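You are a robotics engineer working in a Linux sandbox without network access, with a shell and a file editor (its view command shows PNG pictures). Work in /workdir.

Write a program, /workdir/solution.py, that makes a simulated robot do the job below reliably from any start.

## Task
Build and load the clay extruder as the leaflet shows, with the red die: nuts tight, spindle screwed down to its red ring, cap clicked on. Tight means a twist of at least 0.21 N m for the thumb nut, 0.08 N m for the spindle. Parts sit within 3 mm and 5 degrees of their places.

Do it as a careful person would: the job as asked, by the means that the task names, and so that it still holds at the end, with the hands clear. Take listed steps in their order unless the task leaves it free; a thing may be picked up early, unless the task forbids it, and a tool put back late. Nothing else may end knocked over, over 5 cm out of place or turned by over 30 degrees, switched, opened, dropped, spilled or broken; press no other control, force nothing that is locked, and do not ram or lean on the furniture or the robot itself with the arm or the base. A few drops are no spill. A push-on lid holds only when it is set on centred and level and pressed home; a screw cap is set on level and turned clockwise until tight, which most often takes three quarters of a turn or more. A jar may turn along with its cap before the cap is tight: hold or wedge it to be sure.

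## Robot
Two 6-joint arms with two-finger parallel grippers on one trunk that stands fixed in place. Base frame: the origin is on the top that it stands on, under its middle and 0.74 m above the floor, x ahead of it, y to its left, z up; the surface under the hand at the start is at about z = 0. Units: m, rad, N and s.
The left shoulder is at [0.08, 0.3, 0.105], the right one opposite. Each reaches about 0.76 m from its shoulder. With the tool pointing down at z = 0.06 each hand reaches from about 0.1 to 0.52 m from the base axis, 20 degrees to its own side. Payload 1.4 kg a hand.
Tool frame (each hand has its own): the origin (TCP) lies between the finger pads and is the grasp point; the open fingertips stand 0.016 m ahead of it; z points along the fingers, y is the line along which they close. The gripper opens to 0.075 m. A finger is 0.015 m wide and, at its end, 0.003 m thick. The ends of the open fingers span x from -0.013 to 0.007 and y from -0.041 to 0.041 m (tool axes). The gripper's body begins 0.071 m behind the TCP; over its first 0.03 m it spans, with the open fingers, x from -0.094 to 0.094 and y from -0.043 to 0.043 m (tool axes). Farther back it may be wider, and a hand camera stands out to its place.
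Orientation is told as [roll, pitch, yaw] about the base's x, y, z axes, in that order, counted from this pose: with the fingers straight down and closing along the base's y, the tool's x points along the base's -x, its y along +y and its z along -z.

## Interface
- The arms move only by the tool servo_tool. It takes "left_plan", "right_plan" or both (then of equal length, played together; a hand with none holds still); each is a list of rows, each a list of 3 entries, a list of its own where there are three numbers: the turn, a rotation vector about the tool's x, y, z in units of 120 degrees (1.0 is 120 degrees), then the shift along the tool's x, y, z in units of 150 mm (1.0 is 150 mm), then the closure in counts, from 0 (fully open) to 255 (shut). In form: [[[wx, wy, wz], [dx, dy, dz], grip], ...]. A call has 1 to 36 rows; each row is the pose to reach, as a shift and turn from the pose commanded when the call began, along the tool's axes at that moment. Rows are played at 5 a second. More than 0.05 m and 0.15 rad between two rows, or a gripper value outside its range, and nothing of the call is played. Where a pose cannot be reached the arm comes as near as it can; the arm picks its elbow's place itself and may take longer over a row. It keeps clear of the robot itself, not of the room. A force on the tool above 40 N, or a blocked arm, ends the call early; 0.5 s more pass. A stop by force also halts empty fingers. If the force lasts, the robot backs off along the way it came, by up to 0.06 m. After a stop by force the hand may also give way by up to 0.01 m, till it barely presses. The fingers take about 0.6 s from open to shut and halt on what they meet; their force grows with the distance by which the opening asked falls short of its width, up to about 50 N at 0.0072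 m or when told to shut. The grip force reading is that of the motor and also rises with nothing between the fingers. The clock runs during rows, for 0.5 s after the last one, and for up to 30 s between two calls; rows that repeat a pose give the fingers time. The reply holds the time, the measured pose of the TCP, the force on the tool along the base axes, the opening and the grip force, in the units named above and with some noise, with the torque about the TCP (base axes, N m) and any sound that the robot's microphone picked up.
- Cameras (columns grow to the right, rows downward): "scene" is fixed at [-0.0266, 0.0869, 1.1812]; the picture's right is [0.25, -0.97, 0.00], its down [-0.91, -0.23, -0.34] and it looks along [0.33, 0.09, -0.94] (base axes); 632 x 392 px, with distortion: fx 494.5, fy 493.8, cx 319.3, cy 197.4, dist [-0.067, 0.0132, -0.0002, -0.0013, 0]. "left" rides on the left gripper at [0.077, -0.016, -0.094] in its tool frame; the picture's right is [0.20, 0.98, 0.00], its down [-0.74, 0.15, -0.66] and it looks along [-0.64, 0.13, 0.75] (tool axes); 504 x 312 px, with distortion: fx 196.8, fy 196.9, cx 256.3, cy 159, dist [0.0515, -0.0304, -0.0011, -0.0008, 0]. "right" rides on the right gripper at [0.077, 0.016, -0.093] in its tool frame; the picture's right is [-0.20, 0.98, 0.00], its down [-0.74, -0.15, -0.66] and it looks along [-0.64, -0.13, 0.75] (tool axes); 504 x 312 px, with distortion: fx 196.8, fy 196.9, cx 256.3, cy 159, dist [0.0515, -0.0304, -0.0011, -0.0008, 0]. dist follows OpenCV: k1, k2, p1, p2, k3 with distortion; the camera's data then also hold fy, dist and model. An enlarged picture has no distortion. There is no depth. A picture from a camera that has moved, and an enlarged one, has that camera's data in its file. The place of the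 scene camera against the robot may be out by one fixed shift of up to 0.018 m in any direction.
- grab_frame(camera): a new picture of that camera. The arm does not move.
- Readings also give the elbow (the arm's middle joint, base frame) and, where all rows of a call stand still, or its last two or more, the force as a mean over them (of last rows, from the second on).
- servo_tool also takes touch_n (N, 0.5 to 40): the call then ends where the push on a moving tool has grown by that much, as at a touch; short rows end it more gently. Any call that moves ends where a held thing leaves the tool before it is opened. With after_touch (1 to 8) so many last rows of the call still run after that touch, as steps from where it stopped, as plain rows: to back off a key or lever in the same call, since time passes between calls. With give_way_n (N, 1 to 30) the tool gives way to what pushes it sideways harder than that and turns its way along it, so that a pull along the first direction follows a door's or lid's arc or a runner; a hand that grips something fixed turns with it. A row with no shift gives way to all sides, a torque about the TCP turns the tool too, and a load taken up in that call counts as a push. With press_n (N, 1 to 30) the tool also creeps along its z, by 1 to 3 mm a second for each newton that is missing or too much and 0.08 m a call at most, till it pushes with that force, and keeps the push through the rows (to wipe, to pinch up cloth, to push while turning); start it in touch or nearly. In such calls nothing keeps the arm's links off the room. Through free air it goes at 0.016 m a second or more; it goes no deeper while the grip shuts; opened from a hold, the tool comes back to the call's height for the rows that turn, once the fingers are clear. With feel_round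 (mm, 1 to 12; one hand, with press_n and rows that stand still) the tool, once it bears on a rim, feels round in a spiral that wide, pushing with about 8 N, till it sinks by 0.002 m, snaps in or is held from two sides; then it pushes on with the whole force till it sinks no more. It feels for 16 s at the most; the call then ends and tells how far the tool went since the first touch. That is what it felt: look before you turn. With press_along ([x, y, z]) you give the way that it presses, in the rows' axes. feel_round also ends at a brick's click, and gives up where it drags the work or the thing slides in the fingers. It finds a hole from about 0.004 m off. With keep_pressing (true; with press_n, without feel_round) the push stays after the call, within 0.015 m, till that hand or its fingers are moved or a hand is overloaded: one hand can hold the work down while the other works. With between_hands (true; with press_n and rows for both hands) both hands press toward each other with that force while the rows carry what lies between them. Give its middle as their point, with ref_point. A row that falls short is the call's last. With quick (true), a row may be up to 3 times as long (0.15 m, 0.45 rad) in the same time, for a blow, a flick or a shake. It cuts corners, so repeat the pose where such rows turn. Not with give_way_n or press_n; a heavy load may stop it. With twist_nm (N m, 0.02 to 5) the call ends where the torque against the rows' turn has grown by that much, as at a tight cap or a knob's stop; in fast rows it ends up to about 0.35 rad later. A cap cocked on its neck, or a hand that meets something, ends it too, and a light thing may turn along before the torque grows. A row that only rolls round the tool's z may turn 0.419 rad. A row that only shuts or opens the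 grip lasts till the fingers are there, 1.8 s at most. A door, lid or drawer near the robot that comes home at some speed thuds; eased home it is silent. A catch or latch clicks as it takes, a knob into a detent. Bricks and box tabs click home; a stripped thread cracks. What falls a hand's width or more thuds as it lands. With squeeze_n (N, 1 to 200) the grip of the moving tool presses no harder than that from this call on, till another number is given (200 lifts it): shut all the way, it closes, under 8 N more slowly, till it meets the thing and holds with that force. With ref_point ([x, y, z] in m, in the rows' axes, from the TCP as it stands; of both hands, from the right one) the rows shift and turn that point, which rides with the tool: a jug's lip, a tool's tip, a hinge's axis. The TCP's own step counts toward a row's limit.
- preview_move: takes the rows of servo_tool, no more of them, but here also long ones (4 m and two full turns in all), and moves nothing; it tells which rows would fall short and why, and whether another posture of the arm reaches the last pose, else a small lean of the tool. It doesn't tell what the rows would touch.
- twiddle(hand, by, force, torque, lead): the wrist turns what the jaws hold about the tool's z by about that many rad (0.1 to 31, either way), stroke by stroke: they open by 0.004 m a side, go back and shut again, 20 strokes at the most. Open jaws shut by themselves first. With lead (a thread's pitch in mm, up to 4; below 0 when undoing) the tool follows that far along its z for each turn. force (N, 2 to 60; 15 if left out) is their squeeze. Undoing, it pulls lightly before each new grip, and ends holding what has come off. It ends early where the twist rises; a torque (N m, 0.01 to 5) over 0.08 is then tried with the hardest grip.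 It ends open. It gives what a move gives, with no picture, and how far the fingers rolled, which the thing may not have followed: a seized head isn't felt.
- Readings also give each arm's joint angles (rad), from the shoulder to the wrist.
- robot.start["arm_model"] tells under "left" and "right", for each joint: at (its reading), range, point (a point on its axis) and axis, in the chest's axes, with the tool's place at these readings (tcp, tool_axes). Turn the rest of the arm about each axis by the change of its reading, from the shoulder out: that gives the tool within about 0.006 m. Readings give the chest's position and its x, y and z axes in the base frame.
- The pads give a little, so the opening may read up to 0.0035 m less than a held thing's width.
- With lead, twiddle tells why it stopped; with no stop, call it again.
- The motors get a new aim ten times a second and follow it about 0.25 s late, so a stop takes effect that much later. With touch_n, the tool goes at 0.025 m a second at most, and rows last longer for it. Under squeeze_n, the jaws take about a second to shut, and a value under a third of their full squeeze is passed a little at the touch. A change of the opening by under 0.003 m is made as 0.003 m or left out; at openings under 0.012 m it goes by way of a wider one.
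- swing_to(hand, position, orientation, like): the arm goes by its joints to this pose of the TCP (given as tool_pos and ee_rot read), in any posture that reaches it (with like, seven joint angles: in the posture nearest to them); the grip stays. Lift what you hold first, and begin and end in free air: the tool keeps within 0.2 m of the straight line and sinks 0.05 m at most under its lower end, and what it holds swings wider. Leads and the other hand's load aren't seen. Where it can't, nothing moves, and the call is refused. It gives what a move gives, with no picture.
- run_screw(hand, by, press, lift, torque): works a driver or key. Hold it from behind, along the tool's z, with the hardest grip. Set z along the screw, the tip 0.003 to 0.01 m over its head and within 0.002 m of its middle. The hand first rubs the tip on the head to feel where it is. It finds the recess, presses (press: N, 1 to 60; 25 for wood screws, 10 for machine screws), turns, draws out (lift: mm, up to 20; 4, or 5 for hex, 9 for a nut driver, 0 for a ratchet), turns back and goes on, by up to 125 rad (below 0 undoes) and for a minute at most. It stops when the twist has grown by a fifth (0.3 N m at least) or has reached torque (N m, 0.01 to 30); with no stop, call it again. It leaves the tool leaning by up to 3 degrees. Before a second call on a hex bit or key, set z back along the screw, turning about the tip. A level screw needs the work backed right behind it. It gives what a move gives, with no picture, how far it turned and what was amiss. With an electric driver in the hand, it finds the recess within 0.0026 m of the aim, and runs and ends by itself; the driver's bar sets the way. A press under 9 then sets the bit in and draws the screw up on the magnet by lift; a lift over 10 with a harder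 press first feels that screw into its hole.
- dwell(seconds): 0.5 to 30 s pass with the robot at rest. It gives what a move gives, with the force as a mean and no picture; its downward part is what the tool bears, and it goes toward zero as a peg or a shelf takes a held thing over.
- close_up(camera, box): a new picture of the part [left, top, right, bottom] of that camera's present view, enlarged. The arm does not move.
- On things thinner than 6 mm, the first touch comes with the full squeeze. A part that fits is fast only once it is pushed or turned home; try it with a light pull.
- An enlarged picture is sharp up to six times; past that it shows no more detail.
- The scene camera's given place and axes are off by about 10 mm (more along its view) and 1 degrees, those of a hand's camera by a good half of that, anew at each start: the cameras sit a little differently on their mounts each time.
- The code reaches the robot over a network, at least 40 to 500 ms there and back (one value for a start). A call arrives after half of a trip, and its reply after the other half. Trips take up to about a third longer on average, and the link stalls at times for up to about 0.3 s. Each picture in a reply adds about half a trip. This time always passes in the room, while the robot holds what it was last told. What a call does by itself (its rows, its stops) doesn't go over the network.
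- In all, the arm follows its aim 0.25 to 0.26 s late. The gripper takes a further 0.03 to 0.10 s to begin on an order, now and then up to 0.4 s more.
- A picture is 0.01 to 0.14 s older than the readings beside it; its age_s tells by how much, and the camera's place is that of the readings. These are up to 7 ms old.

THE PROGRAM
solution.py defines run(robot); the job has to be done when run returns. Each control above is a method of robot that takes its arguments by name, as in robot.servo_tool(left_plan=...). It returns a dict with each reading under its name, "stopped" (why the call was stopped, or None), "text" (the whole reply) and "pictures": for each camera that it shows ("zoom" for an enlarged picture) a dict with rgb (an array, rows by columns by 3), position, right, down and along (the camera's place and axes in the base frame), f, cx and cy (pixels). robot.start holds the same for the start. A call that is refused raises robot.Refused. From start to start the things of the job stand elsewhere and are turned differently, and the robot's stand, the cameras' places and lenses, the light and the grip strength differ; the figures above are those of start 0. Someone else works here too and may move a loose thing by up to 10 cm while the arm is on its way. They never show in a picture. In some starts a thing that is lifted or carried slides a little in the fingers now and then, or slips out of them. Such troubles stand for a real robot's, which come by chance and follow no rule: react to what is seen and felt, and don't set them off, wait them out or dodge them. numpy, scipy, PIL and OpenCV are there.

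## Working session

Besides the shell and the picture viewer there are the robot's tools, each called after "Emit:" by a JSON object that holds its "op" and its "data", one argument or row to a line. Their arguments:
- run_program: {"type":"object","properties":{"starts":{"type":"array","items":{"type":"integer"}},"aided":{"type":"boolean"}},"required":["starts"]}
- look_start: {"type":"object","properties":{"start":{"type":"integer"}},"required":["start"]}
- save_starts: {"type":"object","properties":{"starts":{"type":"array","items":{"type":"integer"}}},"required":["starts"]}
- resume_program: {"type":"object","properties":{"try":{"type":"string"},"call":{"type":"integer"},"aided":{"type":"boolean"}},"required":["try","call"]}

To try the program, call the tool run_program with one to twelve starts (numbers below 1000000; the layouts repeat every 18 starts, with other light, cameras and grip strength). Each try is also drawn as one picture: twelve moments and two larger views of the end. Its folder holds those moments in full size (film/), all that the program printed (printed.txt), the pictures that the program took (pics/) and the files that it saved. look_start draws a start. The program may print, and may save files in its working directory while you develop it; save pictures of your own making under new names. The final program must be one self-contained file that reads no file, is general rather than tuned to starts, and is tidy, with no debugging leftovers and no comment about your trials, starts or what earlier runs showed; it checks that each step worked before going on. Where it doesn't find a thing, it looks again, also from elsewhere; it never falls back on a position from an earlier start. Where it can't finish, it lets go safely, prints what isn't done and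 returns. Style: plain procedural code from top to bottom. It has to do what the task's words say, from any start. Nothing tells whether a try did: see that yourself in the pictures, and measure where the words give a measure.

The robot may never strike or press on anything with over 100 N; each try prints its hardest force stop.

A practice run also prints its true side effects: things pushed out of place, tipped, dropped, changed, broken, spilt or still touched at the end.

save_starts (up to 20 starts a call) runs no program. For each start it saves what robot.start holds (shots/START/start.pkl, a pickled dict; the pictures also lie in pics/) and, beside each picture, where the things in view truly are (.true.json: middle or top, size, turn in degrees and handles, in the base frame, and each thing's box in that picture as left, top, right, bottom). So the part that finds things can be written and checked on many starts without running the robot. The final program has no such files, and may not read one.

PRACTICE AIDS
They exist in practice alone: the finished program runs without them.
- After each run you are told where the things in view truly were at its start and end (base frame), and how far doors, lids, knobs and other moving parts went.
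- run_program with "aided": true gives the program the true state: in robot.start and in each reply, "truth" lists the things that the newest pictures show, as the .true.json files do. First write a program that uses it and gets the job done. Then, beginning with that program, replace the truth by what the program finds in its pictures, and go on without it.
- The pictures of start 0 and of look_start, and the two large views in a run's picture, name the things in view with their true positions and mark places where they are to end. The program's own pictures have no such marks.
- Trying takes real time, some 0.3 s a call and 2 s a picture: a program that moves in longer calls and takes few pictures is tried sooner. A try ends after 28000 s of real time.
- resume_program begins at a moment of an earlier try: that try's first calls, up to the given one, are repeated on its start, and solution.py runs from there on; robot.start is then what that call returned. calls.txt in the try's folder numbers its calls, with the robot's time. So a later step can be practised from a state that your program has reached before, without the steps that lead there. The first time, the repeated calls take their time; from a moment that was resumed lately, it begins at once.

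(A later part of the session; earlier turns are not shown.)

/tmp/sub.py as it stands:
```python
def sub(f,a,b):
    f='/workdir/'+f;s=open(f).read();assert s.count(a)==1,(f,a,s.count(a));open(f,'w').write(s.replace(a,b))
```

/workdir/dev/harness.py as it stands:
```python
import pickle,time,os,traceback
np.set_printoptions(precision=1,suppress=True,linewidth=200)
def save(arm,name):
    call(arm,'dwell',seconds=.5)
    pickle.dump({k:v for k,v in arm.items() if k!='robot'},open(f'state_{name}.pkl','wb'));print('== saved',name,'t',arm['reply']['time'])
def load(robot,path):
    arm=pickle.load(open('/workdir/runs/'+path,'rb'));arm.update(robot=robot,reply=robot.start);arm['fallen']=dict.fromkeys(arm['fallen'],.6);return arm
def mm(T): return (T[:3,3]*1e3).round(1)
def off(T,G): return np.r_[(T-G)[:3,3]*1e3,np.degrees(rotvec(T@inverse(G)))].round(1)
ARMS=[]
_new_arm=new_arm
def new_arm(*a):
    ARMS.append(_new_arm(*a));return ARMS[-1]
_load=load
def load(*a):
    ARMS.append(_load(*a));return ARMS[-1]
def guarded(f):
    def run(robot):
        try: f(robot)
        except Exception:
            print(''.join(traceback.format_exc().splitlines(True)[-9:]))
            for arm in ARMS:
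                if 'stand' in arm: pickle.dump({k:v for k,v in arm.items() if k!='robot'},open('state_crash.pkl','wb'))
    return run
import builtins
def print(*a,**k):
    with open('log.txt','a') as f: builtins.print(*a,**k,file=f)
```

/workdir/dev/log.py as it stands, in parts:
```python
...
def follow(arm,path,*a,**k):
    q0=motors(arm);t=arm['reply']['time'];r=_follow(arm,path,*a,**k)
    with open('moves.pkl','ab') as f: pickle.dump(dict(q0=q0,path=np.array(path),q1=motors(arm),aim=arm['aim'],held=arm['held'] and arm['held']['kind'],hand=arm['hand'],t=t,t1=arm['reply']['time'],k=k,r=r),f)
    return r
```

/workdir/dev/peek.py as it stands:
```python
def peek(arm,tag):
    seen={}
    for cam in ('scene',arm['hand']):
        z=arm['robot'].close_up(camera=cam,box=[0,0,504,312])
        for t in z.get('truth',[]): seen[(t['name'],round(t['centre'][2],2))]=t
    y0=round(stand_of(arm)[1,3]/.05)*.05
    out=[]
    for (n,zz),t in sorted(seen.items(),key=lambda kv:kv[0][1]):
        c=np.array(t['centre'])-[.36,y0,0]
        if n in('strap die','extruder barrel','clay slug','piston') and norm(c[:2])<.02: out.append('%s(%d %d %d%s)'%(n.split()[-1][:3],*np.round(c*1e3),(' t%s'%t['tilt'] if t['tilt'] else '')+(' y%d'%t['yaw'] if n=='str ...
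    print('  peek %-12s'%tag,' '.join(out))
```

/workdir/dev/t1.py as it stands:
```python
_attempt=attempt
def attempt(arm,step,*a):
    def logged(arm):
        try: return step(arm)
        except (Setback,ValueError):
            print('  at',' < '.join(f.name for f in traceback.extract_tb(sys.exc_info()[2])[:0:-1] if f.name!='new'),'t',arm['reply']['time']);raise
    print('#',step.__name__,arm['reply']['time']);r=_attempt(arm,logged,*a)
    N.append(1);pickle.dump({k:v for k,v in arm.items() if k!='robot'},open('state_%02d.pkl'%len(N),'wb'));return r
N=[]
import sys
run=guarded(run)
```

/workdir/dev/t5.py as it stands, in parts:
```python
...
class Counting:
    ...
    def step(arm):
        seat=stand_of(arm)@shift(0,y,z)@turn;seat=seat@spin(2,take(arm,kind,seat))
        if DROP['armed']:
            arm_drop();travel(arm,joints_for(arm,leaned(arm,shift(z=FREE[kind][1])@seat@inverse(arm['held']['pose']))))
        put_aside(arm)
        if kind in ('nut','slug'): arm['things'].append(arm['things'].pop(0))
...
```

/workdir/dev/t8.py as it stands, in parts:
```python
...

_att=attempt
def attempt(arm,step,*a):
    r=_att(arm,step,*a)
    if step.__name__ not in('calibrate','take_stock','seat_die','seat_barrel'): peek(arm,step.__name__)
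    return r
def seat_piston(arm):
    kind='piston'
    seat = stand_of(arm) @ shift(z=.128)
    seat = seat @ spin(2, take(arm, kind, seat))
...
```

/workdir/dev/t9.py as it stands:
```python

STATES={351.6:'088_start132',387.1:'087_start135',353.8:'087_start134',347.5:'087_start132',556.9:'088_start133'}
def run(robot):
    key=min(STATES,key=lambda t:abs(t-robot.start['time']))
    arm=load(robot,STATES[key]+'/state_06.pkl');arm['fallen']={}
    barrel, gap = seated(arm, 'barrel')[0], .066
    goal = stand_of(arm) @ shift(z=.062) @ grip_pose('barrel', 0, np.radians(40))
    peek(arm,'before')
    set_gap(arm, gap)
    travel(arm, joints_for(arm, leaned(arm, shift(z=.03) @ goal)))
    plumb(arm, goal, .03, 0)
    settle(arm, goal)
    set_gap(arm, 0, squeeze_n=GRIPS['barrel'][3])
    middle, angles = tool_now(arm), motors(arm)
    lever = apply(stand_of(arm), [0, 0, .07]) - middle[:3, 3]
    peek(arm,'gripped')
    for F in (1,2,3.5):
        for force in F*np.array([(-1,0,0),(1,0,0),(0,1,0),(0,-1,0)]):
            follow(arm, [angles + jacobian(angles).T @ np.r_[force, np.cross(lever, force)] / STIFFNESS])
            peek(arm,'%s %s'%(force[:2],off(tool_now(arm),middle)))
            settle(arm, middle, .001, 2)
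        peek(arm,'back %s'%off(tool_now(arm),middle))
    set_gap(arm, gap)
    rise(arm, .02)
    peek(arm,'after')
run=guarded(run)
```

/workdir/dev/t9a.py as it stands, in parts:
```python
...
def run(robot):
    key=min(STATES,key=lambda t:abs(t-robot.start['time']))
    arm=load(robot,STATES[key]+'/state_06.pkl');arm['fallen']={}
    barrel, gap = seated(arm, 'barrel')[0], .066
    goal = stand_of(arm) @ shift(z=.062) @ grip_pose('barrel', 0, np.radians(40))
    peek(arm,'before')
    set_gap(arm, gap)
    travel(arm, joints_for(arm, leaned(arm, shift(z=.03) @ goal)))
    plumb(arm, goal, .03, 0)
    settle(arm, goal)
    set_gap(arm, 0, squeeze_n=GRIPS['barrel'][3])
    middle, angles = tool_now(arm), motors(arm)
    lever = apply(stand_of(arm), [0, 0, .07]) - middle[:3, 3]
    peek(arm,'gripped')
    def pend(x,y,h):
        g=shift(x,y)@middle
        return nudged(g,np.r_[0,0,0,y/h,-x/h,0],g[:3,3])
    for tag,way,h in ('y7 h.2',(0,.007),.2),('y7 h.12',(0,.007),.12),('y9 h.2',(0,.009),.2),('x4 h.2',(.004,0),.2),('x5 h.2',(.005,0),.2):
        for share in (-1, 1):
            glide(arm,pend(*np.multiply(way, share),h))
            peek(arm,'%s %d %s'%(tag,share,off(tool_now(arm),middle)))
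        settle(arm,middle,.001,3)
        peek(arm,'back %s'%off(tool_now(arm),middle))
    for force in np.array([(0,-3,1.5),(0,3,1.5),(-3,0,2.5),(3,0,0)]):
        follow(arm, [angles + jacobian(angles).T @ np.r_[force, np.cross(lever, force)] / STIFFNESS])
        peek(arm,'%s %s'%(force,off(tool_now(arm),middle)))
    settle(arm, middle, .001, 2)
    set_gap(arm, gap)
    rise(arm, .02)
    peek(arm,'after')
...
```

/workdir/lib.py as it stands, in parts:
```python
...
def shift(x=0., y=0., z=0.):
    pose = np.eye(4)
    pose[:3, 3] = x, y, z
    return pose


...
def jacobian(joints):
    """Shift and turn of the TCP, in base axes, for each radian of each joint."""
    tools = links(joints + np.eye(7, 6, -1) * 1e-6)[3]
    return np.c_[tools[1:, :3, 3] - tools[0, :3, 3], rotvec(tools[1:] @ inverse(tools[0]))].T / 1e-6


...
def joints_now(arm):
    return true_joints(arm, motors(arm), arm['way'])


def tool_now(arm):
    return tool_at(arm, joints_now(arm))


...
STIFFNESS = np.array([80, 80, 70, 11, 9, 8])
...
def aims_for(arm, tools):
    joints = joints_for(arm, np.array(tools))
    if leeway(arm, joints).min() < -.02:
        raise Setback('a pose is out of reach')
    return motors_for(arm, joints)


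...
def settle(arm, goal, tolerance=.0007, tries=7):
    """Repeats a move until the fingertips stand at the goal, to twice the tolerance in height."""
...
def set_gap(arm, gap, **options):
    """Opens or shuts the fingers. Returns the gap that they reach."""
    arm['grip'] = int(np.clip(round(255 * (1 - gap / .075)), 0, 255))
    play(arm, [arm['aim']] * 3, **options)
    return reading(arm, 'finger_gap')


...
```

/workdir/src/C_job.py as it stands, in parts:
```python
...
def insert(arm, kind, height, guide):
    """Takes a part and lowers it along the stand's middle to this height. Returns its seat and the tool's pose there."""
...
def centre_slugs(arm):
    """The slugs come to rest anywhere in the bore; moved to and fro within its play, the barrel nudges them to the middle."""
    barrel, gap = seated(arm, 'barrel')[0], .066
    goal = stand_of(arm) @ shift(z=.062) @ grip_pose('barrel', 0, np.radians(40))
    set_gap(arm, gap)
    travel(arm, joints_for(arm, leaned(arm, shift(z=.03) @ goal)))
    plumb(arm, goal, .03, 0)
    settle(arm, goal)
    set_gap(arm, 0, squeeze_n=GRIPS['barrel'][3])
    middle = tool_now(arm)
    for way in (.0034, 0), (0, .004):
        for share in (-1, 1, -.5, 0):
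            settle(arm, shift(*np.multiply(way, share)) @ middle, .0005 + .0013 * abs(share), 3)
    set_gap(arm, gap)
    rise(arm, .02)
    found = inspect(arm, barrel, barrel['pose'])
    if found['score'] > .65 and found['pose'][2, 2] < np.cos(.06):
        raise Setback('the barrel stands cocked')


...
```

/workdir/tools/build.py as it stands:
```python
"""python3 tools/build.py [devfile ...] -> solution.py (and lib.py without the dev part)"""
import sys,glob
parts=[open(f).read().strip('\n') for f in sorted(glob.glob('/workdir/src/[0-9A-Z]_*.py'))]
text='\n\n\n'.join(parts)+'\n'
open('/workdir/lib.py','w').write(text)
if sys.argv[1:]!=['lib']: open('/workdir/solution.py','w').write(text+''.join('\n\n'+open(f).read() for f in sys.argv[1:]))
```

```bash
cd /workdir; d=$(ls -d runs/091*); echo $d; cat $d/log.txt | cut -c1-190
```

```text
runs/091_start132
  peek before       die(-1 0 60 y90) bar(0 0 105) slu(0 -2 113)
  peek gripped      die(-1 0 60 y90) bar(0 1 105) slu(0 -1 113)
  peek y7 h.2 -1 [ 0.1 -2.3  0.1 -0.3  0.  -0.2] die(-1 0 60 y90) bar(0 0 105 t1) slu(0 -2 113)
  peek y7 h.2 1 [-0.1  1.4  0.2  0.6 -0.1  0. ] die(0 1 60 y90) bar(0 1 105) slu(0 -1 113)
  peek back [-0.1 -0.   0.2  0.3  0.  -0.2] die(0 1 60 y90) bar(-1 1 105) slu(1 -1 113)
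  peek y7 h.12 -1 [ 0.2  0.8  0.6 -1.  -0.1  0.6] die(0 1 60 y90) bar(0 2 105 t1) slu(1 -1 113)
  peek y7 h.12 1 [ 0.4  0.1  0.4  1.1 -0.1 -0.5] die(0 1 60 y90) bar(0 1 105) slu(1 -1 113)
  peek back [ 0.   0.2  0.2  0.2  0.  -0.4] die(0 1 60 y90) bar(0 1 105) slu(1 0 113)
  peek y9 h.2 -1 [ 0.3 -2.2  0.3 -0.6 -0.2  0.2] die(0 0 60 y90) bar(0 0 105 t1) slu(1 -1 113)
  peek y9 h.2 1 [ 0.2  1.8  0.2  0.4 -0.1 -0. ] die(0 1 60 y90) bar(0 2 105) slu(1 0 113)
  peek back [ 0.3 -0.5  0.   0.2 -0.1 -0.4] die(0 1 60 y90) bar(0 1 105) slu(1 0 113)
  peek x4 h.2 -1 [0.2 0.7 0.1 0.  0.4 0. ] die(0 1 60 y90) bar(-1 1 105 t1) slu(1 -1 113)
  peek x4 h.2 1 [ 0.6  0.4  0.   0.1 -0.3 -0. ] die(0 1 60 y90) bar(0 1 105) slu(1 -1 113)
  peek back [ 0.6  0.4  0.   0.1 -0.3 -0. ] die(0 1 60 y90) bar(0 1 105) slu(1 -1 113)
  peek x5 h.2 -1 [-0.9  0.1  0.3 -0.   0.5 -0.1] die(-1 0 60 y89) bar(-1 1 105 t1) slu(0 -1 113)
  peek x5 h.2 1 [ 0.8 -0.6  0.2 -0.  -0.4 -0.1] die(0 0 60 y90) bar(0 1 105) slu(0 -1 113)
  peek back [ 0.8  0.   0.2  0.  -0.1 -0.1] die(0 0 60 y90) bar(0 1 105 t1) slu(0 -1 113)
  peek [ 0.  -3.   1.5] [ 1.  -3.8  0.5 -0.7 -0.2 -0.7] die(0 -1 60 y90) bar(0 -1 105 t1) slu(1 -2 113)
  peek [0.  3.  1.5] [ 1.2  2.3  1.1  0.5 -0.3  0.3] die(0 1 60 y89) bar(0 2 105) slu(1 0 113)
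  peek [-3.   0.   2.5] [-2.3 -0.5  0.   0.   0.4 -0.1] die(-1 0 60 y87) bar(-2 1 105 t1) slu(0 -1 113)
  peek [3. 0. 0.] [ 2.6 -1.5  1.1  0.1 -0.5 -0.3] die(0 1 60 y88) bar(1 1 105) slu(1 0 113)
  peek after        die(0 0 60 y88) bar(0 1 105) slu(1 0 113)
```

```bash
cd /workdir; python3 - <<'E'
s=open('dev/t9.py').read()
a=s.index('    for F in (1,2,3.5):');b=s.index('    set_gap(arm, gap)\n    rise')
s=s[:a]+'''    def shove(way,d,F,up):
        force=F*way+[0,0,up]
        follow(arm, aims_for(arm,[shift(*d*way)@middle]) + jacobian(angles).T @ np.r_[force, np.cross(lever, force)] / STIFFNESS)
        peek(arm,'%s %s'%(way[:2],off(tool_now(arm),middle)))
        return tool_now(arm)[:3,3]
    for d,F,up in VARIANTS:
        print(d,F,up)
        for way in np.array([(0,1,0),(1,0,0)]):
            ends=[shove(way*share,d,F,up) for share in (-1,1,-1)]
            middle=shift(*way*((ends[1]+ends[2])/2-middle[:3,3]))@middle
            settle(arm,middle,.0005,3)
            peek(arm,'back %s'%off(tool_now(arm),goal))
'''+s[b:]
open('dev/t9a.py','w').write('VARIANTS=(.002,2,1),(.0025,1.5,1),(.002,2.5,1)\n'+s)
E
python3 tools/build.py dev/harness.py dev/log.py dev/peek.py dev/t9a.py && python3 -c "import solution"
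```

```text
(no output)
```

Emit:
{"op": "resume_program", "data": {
  "try": "088_start132",
  "call": 232,
  "aided": true
}}

```text
start 132: the program ran to its end; ended at 422 s after 94 calls; force stops 0; side effects: none; picture: runs/092_start132/film.png
truly, at the start (base frame, m): strap die middle [0.099, 0.466, 0.008], turned 156.0 degrees; extruder barrel middle [0.491, 0.329, 0.043], turned 177.0 degrees; clay slug middle [0.394, 0.632, 0.015], turned -59.0 degrees; clay slug middle [0.488, 0.572, 0.015], turned 80.0 degrees; piston middle [0.433, 0.501, 0.018], turned -159.0 degrees; crosshead middle [0.104, 0.117, 0.007], turned 132.0 degrees; wing handle middle [0.217, 0.324, 0.009], turned 25.0 degrees; thumb nut middle [0.468, 0.189, 0.008], turned -18.0 degrees; thumb nut middle [0.282, 0.038, 0.008], turned -96.0 degrees; spindle middle [0.502, 0.058, 0.013], turned -73.0 degrees; lock cap middle [0.173, 0.217, 0.009], turned 27.0 degrees; coil die middle [0.265, 0.61, 0.008], turned -70.0 degrees; long ware board middle [0.48, -0.2, 0.006], turned -88.0 degrees; star die middle [0.255, 0.43, 0.008], turned -70.0 degrees; bagged clay middle [0.45, 0.85, 0.043], turned -94.0 degrees; spindle block middle [0.425, 0.1, 0.017], turned -90.0 degrees
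truly, at the end (base frame, m): strap die middle [0.359, 0.3, 0.06], turned 89.0 degrees; extruder barrel middle [0.36, 0.3, 0.105], turned 176.0 degrees; clay slug middle [0.36, 0.299, 0.113], turned -95.0 degrees; piston middle [0.433, 0.501, 0.018], turned -159.0 degrees; crosshead middle [0.104, 0.117, 0.007], turned 132.0 degrees; wing handle middle [0.217, 0.324, 0.009], turned 25.0 degrees; thumb nut middle [0.468, 0.189, 0.008], turned -18.0 degrees; thumb nut middle [0.282, 0.038, 0.008], turned -96.0 degrees; spindle middle [0.502, 0.058, 0.013], turned -73.0 degrees; lock cap middle [0.173, 0.217, 0.009], turned 27.0 degrees; star die middle [0.255, 0.43, 0.008], turned -70.0 degrees; spindle block middle [0.425, 0.1, 0.017], turned -90.0 degrees; coil die middle [0.265, 0.61, 0.008], turned -70.0 degrees; leaflet middle [0.656, 0.493, 0.133], turned -88.0 degrees
```

Emit:
{"op": "resume_program", "data": {
  "try": "087_start135",
  "call": 237,
  "aided": true
}}

```text
start 135: the program ran to its end; ended at 463 s after 96 calls; force stops 0; side effects: none; picture: runs/093_start135/film.png
truly, at the start (base frame, m): strap die middle [0.128, -0.181, 0.008], turned -101.0 degrees; extruder barrel middle [0.46, -0.029, 0.043], turned -121.0 degrees; clay slug middle [0.387, -0.328, 0.015], turned -174.0 degrees; clay slug middle [0.483, -0.123, 0.015], turned 48.0 degrees; piston middle [0.492, 0.104, 0.018], turned 69.0 degrees; crosshead middle [0.243, -0.415, 0.007], turned -177.0 degrees; wing handle middle [0.25, -0.334, 0.009], turned -173.0 degrees; thumb nut middle [0.306, -0.519, 0.008], turned 103.0 degrees; thumb nut middle [0.194, -0.527, 0.008], turned -15.0 degrees; spindle middle [0.535, -0.468, 0.012], turned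 82.0 degrees; lock cap middle [0.462, -0.245, 0.009], turned 155.0 degrees; bagged clay middle [0.45, 0.35, 0.043], turned -94.0 degrees; coil die middle [0.265, 0.11, 0.008], turned -70.0 degrees; spindle block middle [0.425, -0.4, 0.017], turned -90.0 degrees; leaflet middle [0.649, 0.008, 0.133], turned -88.0 degrees; long ware board middle [0.48, -0.7, 0.006], turned -88.0 degrees
truly, at the end (base frame, m): strap die middle [0.36, -0.199, 0.06], turned -83.0 degrees; extruder barrel middle [0.361, -0.199, 0.105], turned -147.0 degrees; piston middle [0.492, 0.104, 0.018], turned 69.0 degrees; crosshead middle [0.243, -0.415, 0.007], turned -177.0 degrees; wing handle middle [0.25, -0.334, 0.009], turned -173.0 degrees; thumb nut middle [0.306, -0.519, 0.008], turned 103.0 degrees; thumb nut middle [0.194, -0.527, 0.008], turned -15.0 degrees; spindle middle [0.535, -0.468, 0.012], turned 82.0 degrees; star die middle [0.255, -0.07, 0.008], turned -70.0 degrees; spindle block middle [0.425, -0.4, 0.017], turned -90.0 degrees; coil die middle [0.265, 0.11, 0.008], turned -70.0 degrees; leaflet middle [0.649, 0.008, 0.133], turned -88.0 degrees
```

```bash
cd /workdir; for d in runs/092* runs/093*; do echo $d; cat $d/log.txt | cut -c1-190; done
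```

```text
runs/092_start132
  peek before       die(-1 0 60 y90) bar(0 0 105) slu(0 -2 113)
  peek gripped      die(-1 0 60 y90) bar(0 1 105) slu(0 -1 113)
0.002 2 1
  peek [ 0 -1] [ 0.5 -4.1  0.5 -0.2 -0.1 -0.6] die(0 -1 60 y89) bar(0 -1 105) slu(1 -3 113)
  peek [0 1] [ 0.8  2.9  0.8  0.3 -0.2  0.5] die(0 1 60 y89) bar(0 2 105) slu(1 -1 113)
  peek [ 0 -1] [ 0.4 -3.5  0.5 -0.4 -0.  -0.6] die(0 -1 60 y89) bar(0 -1 105) slu(1 -3 113)
  peek back [ 0.2 -1.2  0.1 -0.1  0.1 -0.1] die(0 -1 60 y89) bar(0 -1 105) slu(1 -3 113)
  peek [-1  0] [-1.9 -0.5  0.2 -0.3 -0.  -0.5] die(-1 0 60 y89) bar(-2 0 105 t1) slu(0 -2 113)
  peek [1 0] [ 4.  -1.   1.   0.2 -0.2 -0.1] die(1 0 60 y89) bar(2 0 105 t1) slu(2 -2 113)
  peek [-1  0] [-1.9 -0.2 -0.1 -0.   0.2 -0. ] die(-1 0 60 y89) bar(-2 0 105) slu(0 -2 113)
  peek back [ 0.1 -1.3 -0.1 -0.1  0.2 -0.2] die(-1 0 60 y89) bar(-1 0 105) slu(0 -2 113)
0.0025 1.5 1
  peek [ 0 -1] [-0.5 -3.6  0.7 -0.2  0.2 -0.6] die(0 -1 60 y88) bar(0 -1 105) slu(1 -2 113)
  peek [0 1] [-0.2  3.   0.8  0.2  0.1  0.4] die(0 1 60 y88) bar(0 2 105) slu(1 -1 113)
  peek [ 0 -1] [-0.6 -3.7  0.5  0.   0.2 -0.7] die(0 -1 60 y88) bar(0 -1 105) slu(0 -3 113)
  peek back [ 0.8 -2.1  0.1 -0.2  0.1 -0.4] die(0 -1 60 y88) bar(0 -1 105) slu(1 -2 113)
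  peek [-1  0] [-2.9  0.2  0.3  0.   0.1  0. ] die(-1 0 60 y89) bar(-2 0 105 t1) slu(0 -2 113)
  peek [1 0] [ 2.7 -0.1  0.7  0.   0.1 -0. ] die(1 0 60 y89) bar(2 0 105 t1) slu(2 -2 113)
  peek [-1  0] [-2.1  1.  -0.3 -0.1  0.1  0.2] die(-1 0 60 y88) bar(-1 0 105) slu(0 -1 113)
  peek back [ 1.3 -1.  -0.2 -0.1  0.2 -0.1] die(0 0 60 y88) bar(0 1 105) slu(1 -1 113)
0.002 2.5 1
  peek [ 0 -1] [-0.4 -3.4  0.3 -0.3  0.2 -0.6] die(0 -1 60 y89) bar(0 -1 105) slu(1 -3 113)
  peek [0 1] [-0.2  3.6  0.6  0.2  0.1  0.6] die(0 1 60 y89) bar(0 2 105) slu(1 -1 113)
  peek [ 0 -1] [-0.1 -3.1  0.3 -0.5  0.2 -0.6] die(0 -1 60 y89) bar(0 -1 105) slu(1 -3 113)
  peek back [ 1.2 -0.6 -0.2 -0.3  0.1 -0.1] die(0 -1 60 y89) bar(1 0 105) slu(1 -2 113)
  peek [-1  0] [-2.2 -0.5 -0.2 -0.   0.3 -0.1] die(-1 0 60 y88) bar(-1 0 105) slu(0 -2 113)
  peek [1 0] [ 4.8 -0.9  1.4 -0.  -0.3 -0.2] die(1 0 61 t2 y89) bar(3 0 106 t2) slu(4 -1 114 t2)
  peek [-1  0] [-4.3  0.7  0.3 -0.1  0.4  0.2] die(-1 0 60 t1 y89) bar(-2 0 105 t1) slu(-1 -1 113 t1)
  peek back [ 0.2 -1.3  0.3 -0.2  0.5 -0.2] die(-1 0 60 y89) bar(0 1 105) slu(0 -1 113)
  peek after        die(-1 0 60 y89) bar(0 0 105) slu(0 -1 113)
runs/093_start135
  peek before       die(-1 0 60 y-90) slu(-2 1 83) bar(0 0 105) slu(0 3 113)
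  peek gripped      die(-1 0 60 y-90) slu(-2 1 83) bar(0 0 105) slu(0 3 113)
0.002 2 1
  peek [ 0 -1] [ 0.3 -2.6  0.4 -0.5 -0.1 -0.3] die(0 -1 60 y-90) slu(-1 0 83) bar(0 -1 105) slu(0 1 113)
  peek [0 1] [ 0.1  2.6  1.   0.7 -0.1  0.3] die(0 1 60 y-89) slu(-2 2 83) bar(0 1 105) slu(0 3 113)
  peek [ 0 -1] [ 0.3 -3.1  0.2 -0.1  0.  -0.3] die(0 -1 60 y-89) slu(-1 0 83) bar(0 -2 105) slu(0 1 113)
  peek back [ 0.3 -0.4 -0.7 -0.  -0.  -0.1] die(0 -1 60 y-89) slu(-1 0 83) bar(1 -1 105) slu(0 1 113)
  peek [-1  0] [-2.3  1.1 -0.3  0.1  0.2  0.2] die(-1 0 60 y-89) slu(-2 1 83) bar(-2 0 105) slu(0 2 113)
  peek [1 0] [ 5.6  0.2  1.6 -0.3 -0.5 -0.3] die(1 0 60 t1 y-88) slu(0 1 83 t1) bar(3 0 106 t2) slu(2 2 113 t1)
  peek [-1  0] [-3.6  0.3  0.4  0.3  0.3  0.1] die(-1 0 60 t1 y-88) slu(-2 1 83 t1) bar(-3 0 105 t1) slu(-1 1 113 t1)
  peek back [ 0.  -0.1 -1.   0.   0.2 -0.1] die(-1 0 60 y-88) slu(-2 1 83) bar(0 0 105) slu(0 1 113)
0.0025 1.5 1
  peek [ 0 -1] [-0.2 -2.4  0.1  0.1  0.1 -0.2] die(0 -1 60 y-88) slu(-1 0 83) bar(0 -1 105) slu(0 1 113)
  peek [0 1] [0.6 3.2 0.6 0.4 0.2 0.3] die(1 0 60 y-88) slu(0 1 83) bar(1 1 105) slu(1 2 113)
  peek [ 0 -1] [-1.3 -2.5  0.3 -0.1 -0.5 -0.1] die(0 -1 60 y-88) slu(-1 0 83) bar(-1 -1 105) slu(0 1 113)
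  peek back [ 0.4 -0.3 -0.7 -0.   0.1 -0.3] die(0 -1 60 y-88) slu(-1 0 83) bar(0 0 105) slu(0 1 113)
  peek [-1  0] [-3.3  0.2  0.3  0.4 -0.   0.1] die(-1 0 60 y-87) slu(-2 1 83) bar(-2 0 105 t1) slu(-1 1 113)
  peek [1 0] [ 3.3 -0.   1.2 -0.  -0.1 -0.1] die(1 0 60 t1 y-87) slu(1 1 83 t1) bar(2 0 105 t1) slu(2 2 113 t1)
  peek [-1  0] [-1.6  0.9  0.2  0.2  0.2  0.3] die(-1 0 60 y-87) slu(-1 1 83) bar(-1 0 105 t1) slu(0 2 113)
  peek back [ 2.5 -0.1 -0.6 -0.   0.2  0. ] die(0 0 60 y-87) slu(0 1 83) bar(1 0 105 t1) slu(1 2 113)
0.002 2.5 1
  peek [ 0 -1] [-0.3 -2.7  0.4 -0.4  0.1 -0.1] die(0 -1 60 y-86) slu(0 0 83) bar(1 -1 105 t1) slu(1 1 113)
  peek [0 1] [-1.1  3.3  0.5  0.6  0.1  0.5] die(0 1 60 y-86) slu(-1 2 83) bar(0 2 105) slu(0 3 113)
  peek [ 0 -1] [-0.8 -2.6  0.3 -0.6 -0.1 -0.1] die(0 -1 60 y-85) slu(0 0 83) bar(0 -1 105 t1) slu(1 1 113)
  peek back [ 1.9 -0.1 -1.   0.1 -0.1 -0.4] die(1 0 60 y-85) slu(0 1 83) bar(1 0 105) slu(1 2 113)
  peek [-1  0] [-3.8  0.8 -0.3  0.1  0.3  0.3] die(-1 0 60 y-85) slu(-1 1 83) bar(-1 0 105) slu(0 2 113)
  peek [1 0] [ 3.8 -0.1  1.4 -0.5 -0.4 -0.2] die(1 0 61 t2 y-84) slu(1 1 84 t2) bar(3 1 105 t2) slu(3 2 114 t2)
  peek [-1  0] [-3.1  0.4  0.1  0.1  0.7  0.2] die(-1 0 60 y-84) slu(-1 1 83) bar(-1 1 105) slu(0 2 113)
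  peek back [ 1.4  0.7 -1.1 -0.1  0.4  0.1] die(0 1 60 y-83) slu(-1 1 83) bar(1 1 105) slu(0 2 113)
  peek after        die(0 1 60 y-83) slu(-1 1 83) bar(1 1 105) slu(0 2 113)
```

```bash
cd /workdir; python3 - <<'E'
import sys
sys.path.insert(0,'tools')
from sub import sub
sub('src/C_job.py','''    middle = tool_now(arm)
    for way in (.0034, 0), (0, .004):
        for share in (-1, 1, -.5, 0):
            settle(arm, shift(*np.multiply(way, share)) @ middle, .0005 + .0013 * abs(share), 3)
''','''    middle, ends = tool_now(arm), []
    for side in (-1, 1, -1):  # sideways the wrist is soft, so it also aims for a light push at the barrel's foot
        force = np.array([0, 1.5 * side, 1])
        lead = jacobian(joints_now(arm)).T @ np.r_[force, np.cross([0, 0, -.075], force)] / STIFFNESS
        follow(arm, aims_for(arm, [shift(0, .0025 * side) @ middle]) + lead)
        ends.append(tool_now(arm)[1, 3])
    middle[1, 3] = np.mean(ends[1:])
    for share in (0, -1, 1, -.5, 0):
        settle(arm, shift(.0034 * share) @ middle, .0005 + .0013 * abs(share), 3)
''')
open('dev/t10.py','w').write('''
_att=attempt
def attempt(arm,step,*a):
    r=_att(arm,step,*a)
    if step.__name__ in('load_slug','centre_slugs'): peek(arm,step.__name__)
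    return r
STEPS=STEPS[:5]
''')
E
python3 tools/build.py dev/harness.py dev/log.py dev/t1.py dev/peek.py dev/t10.py && python3 -c "import solution"
```

```text
(no output)
```

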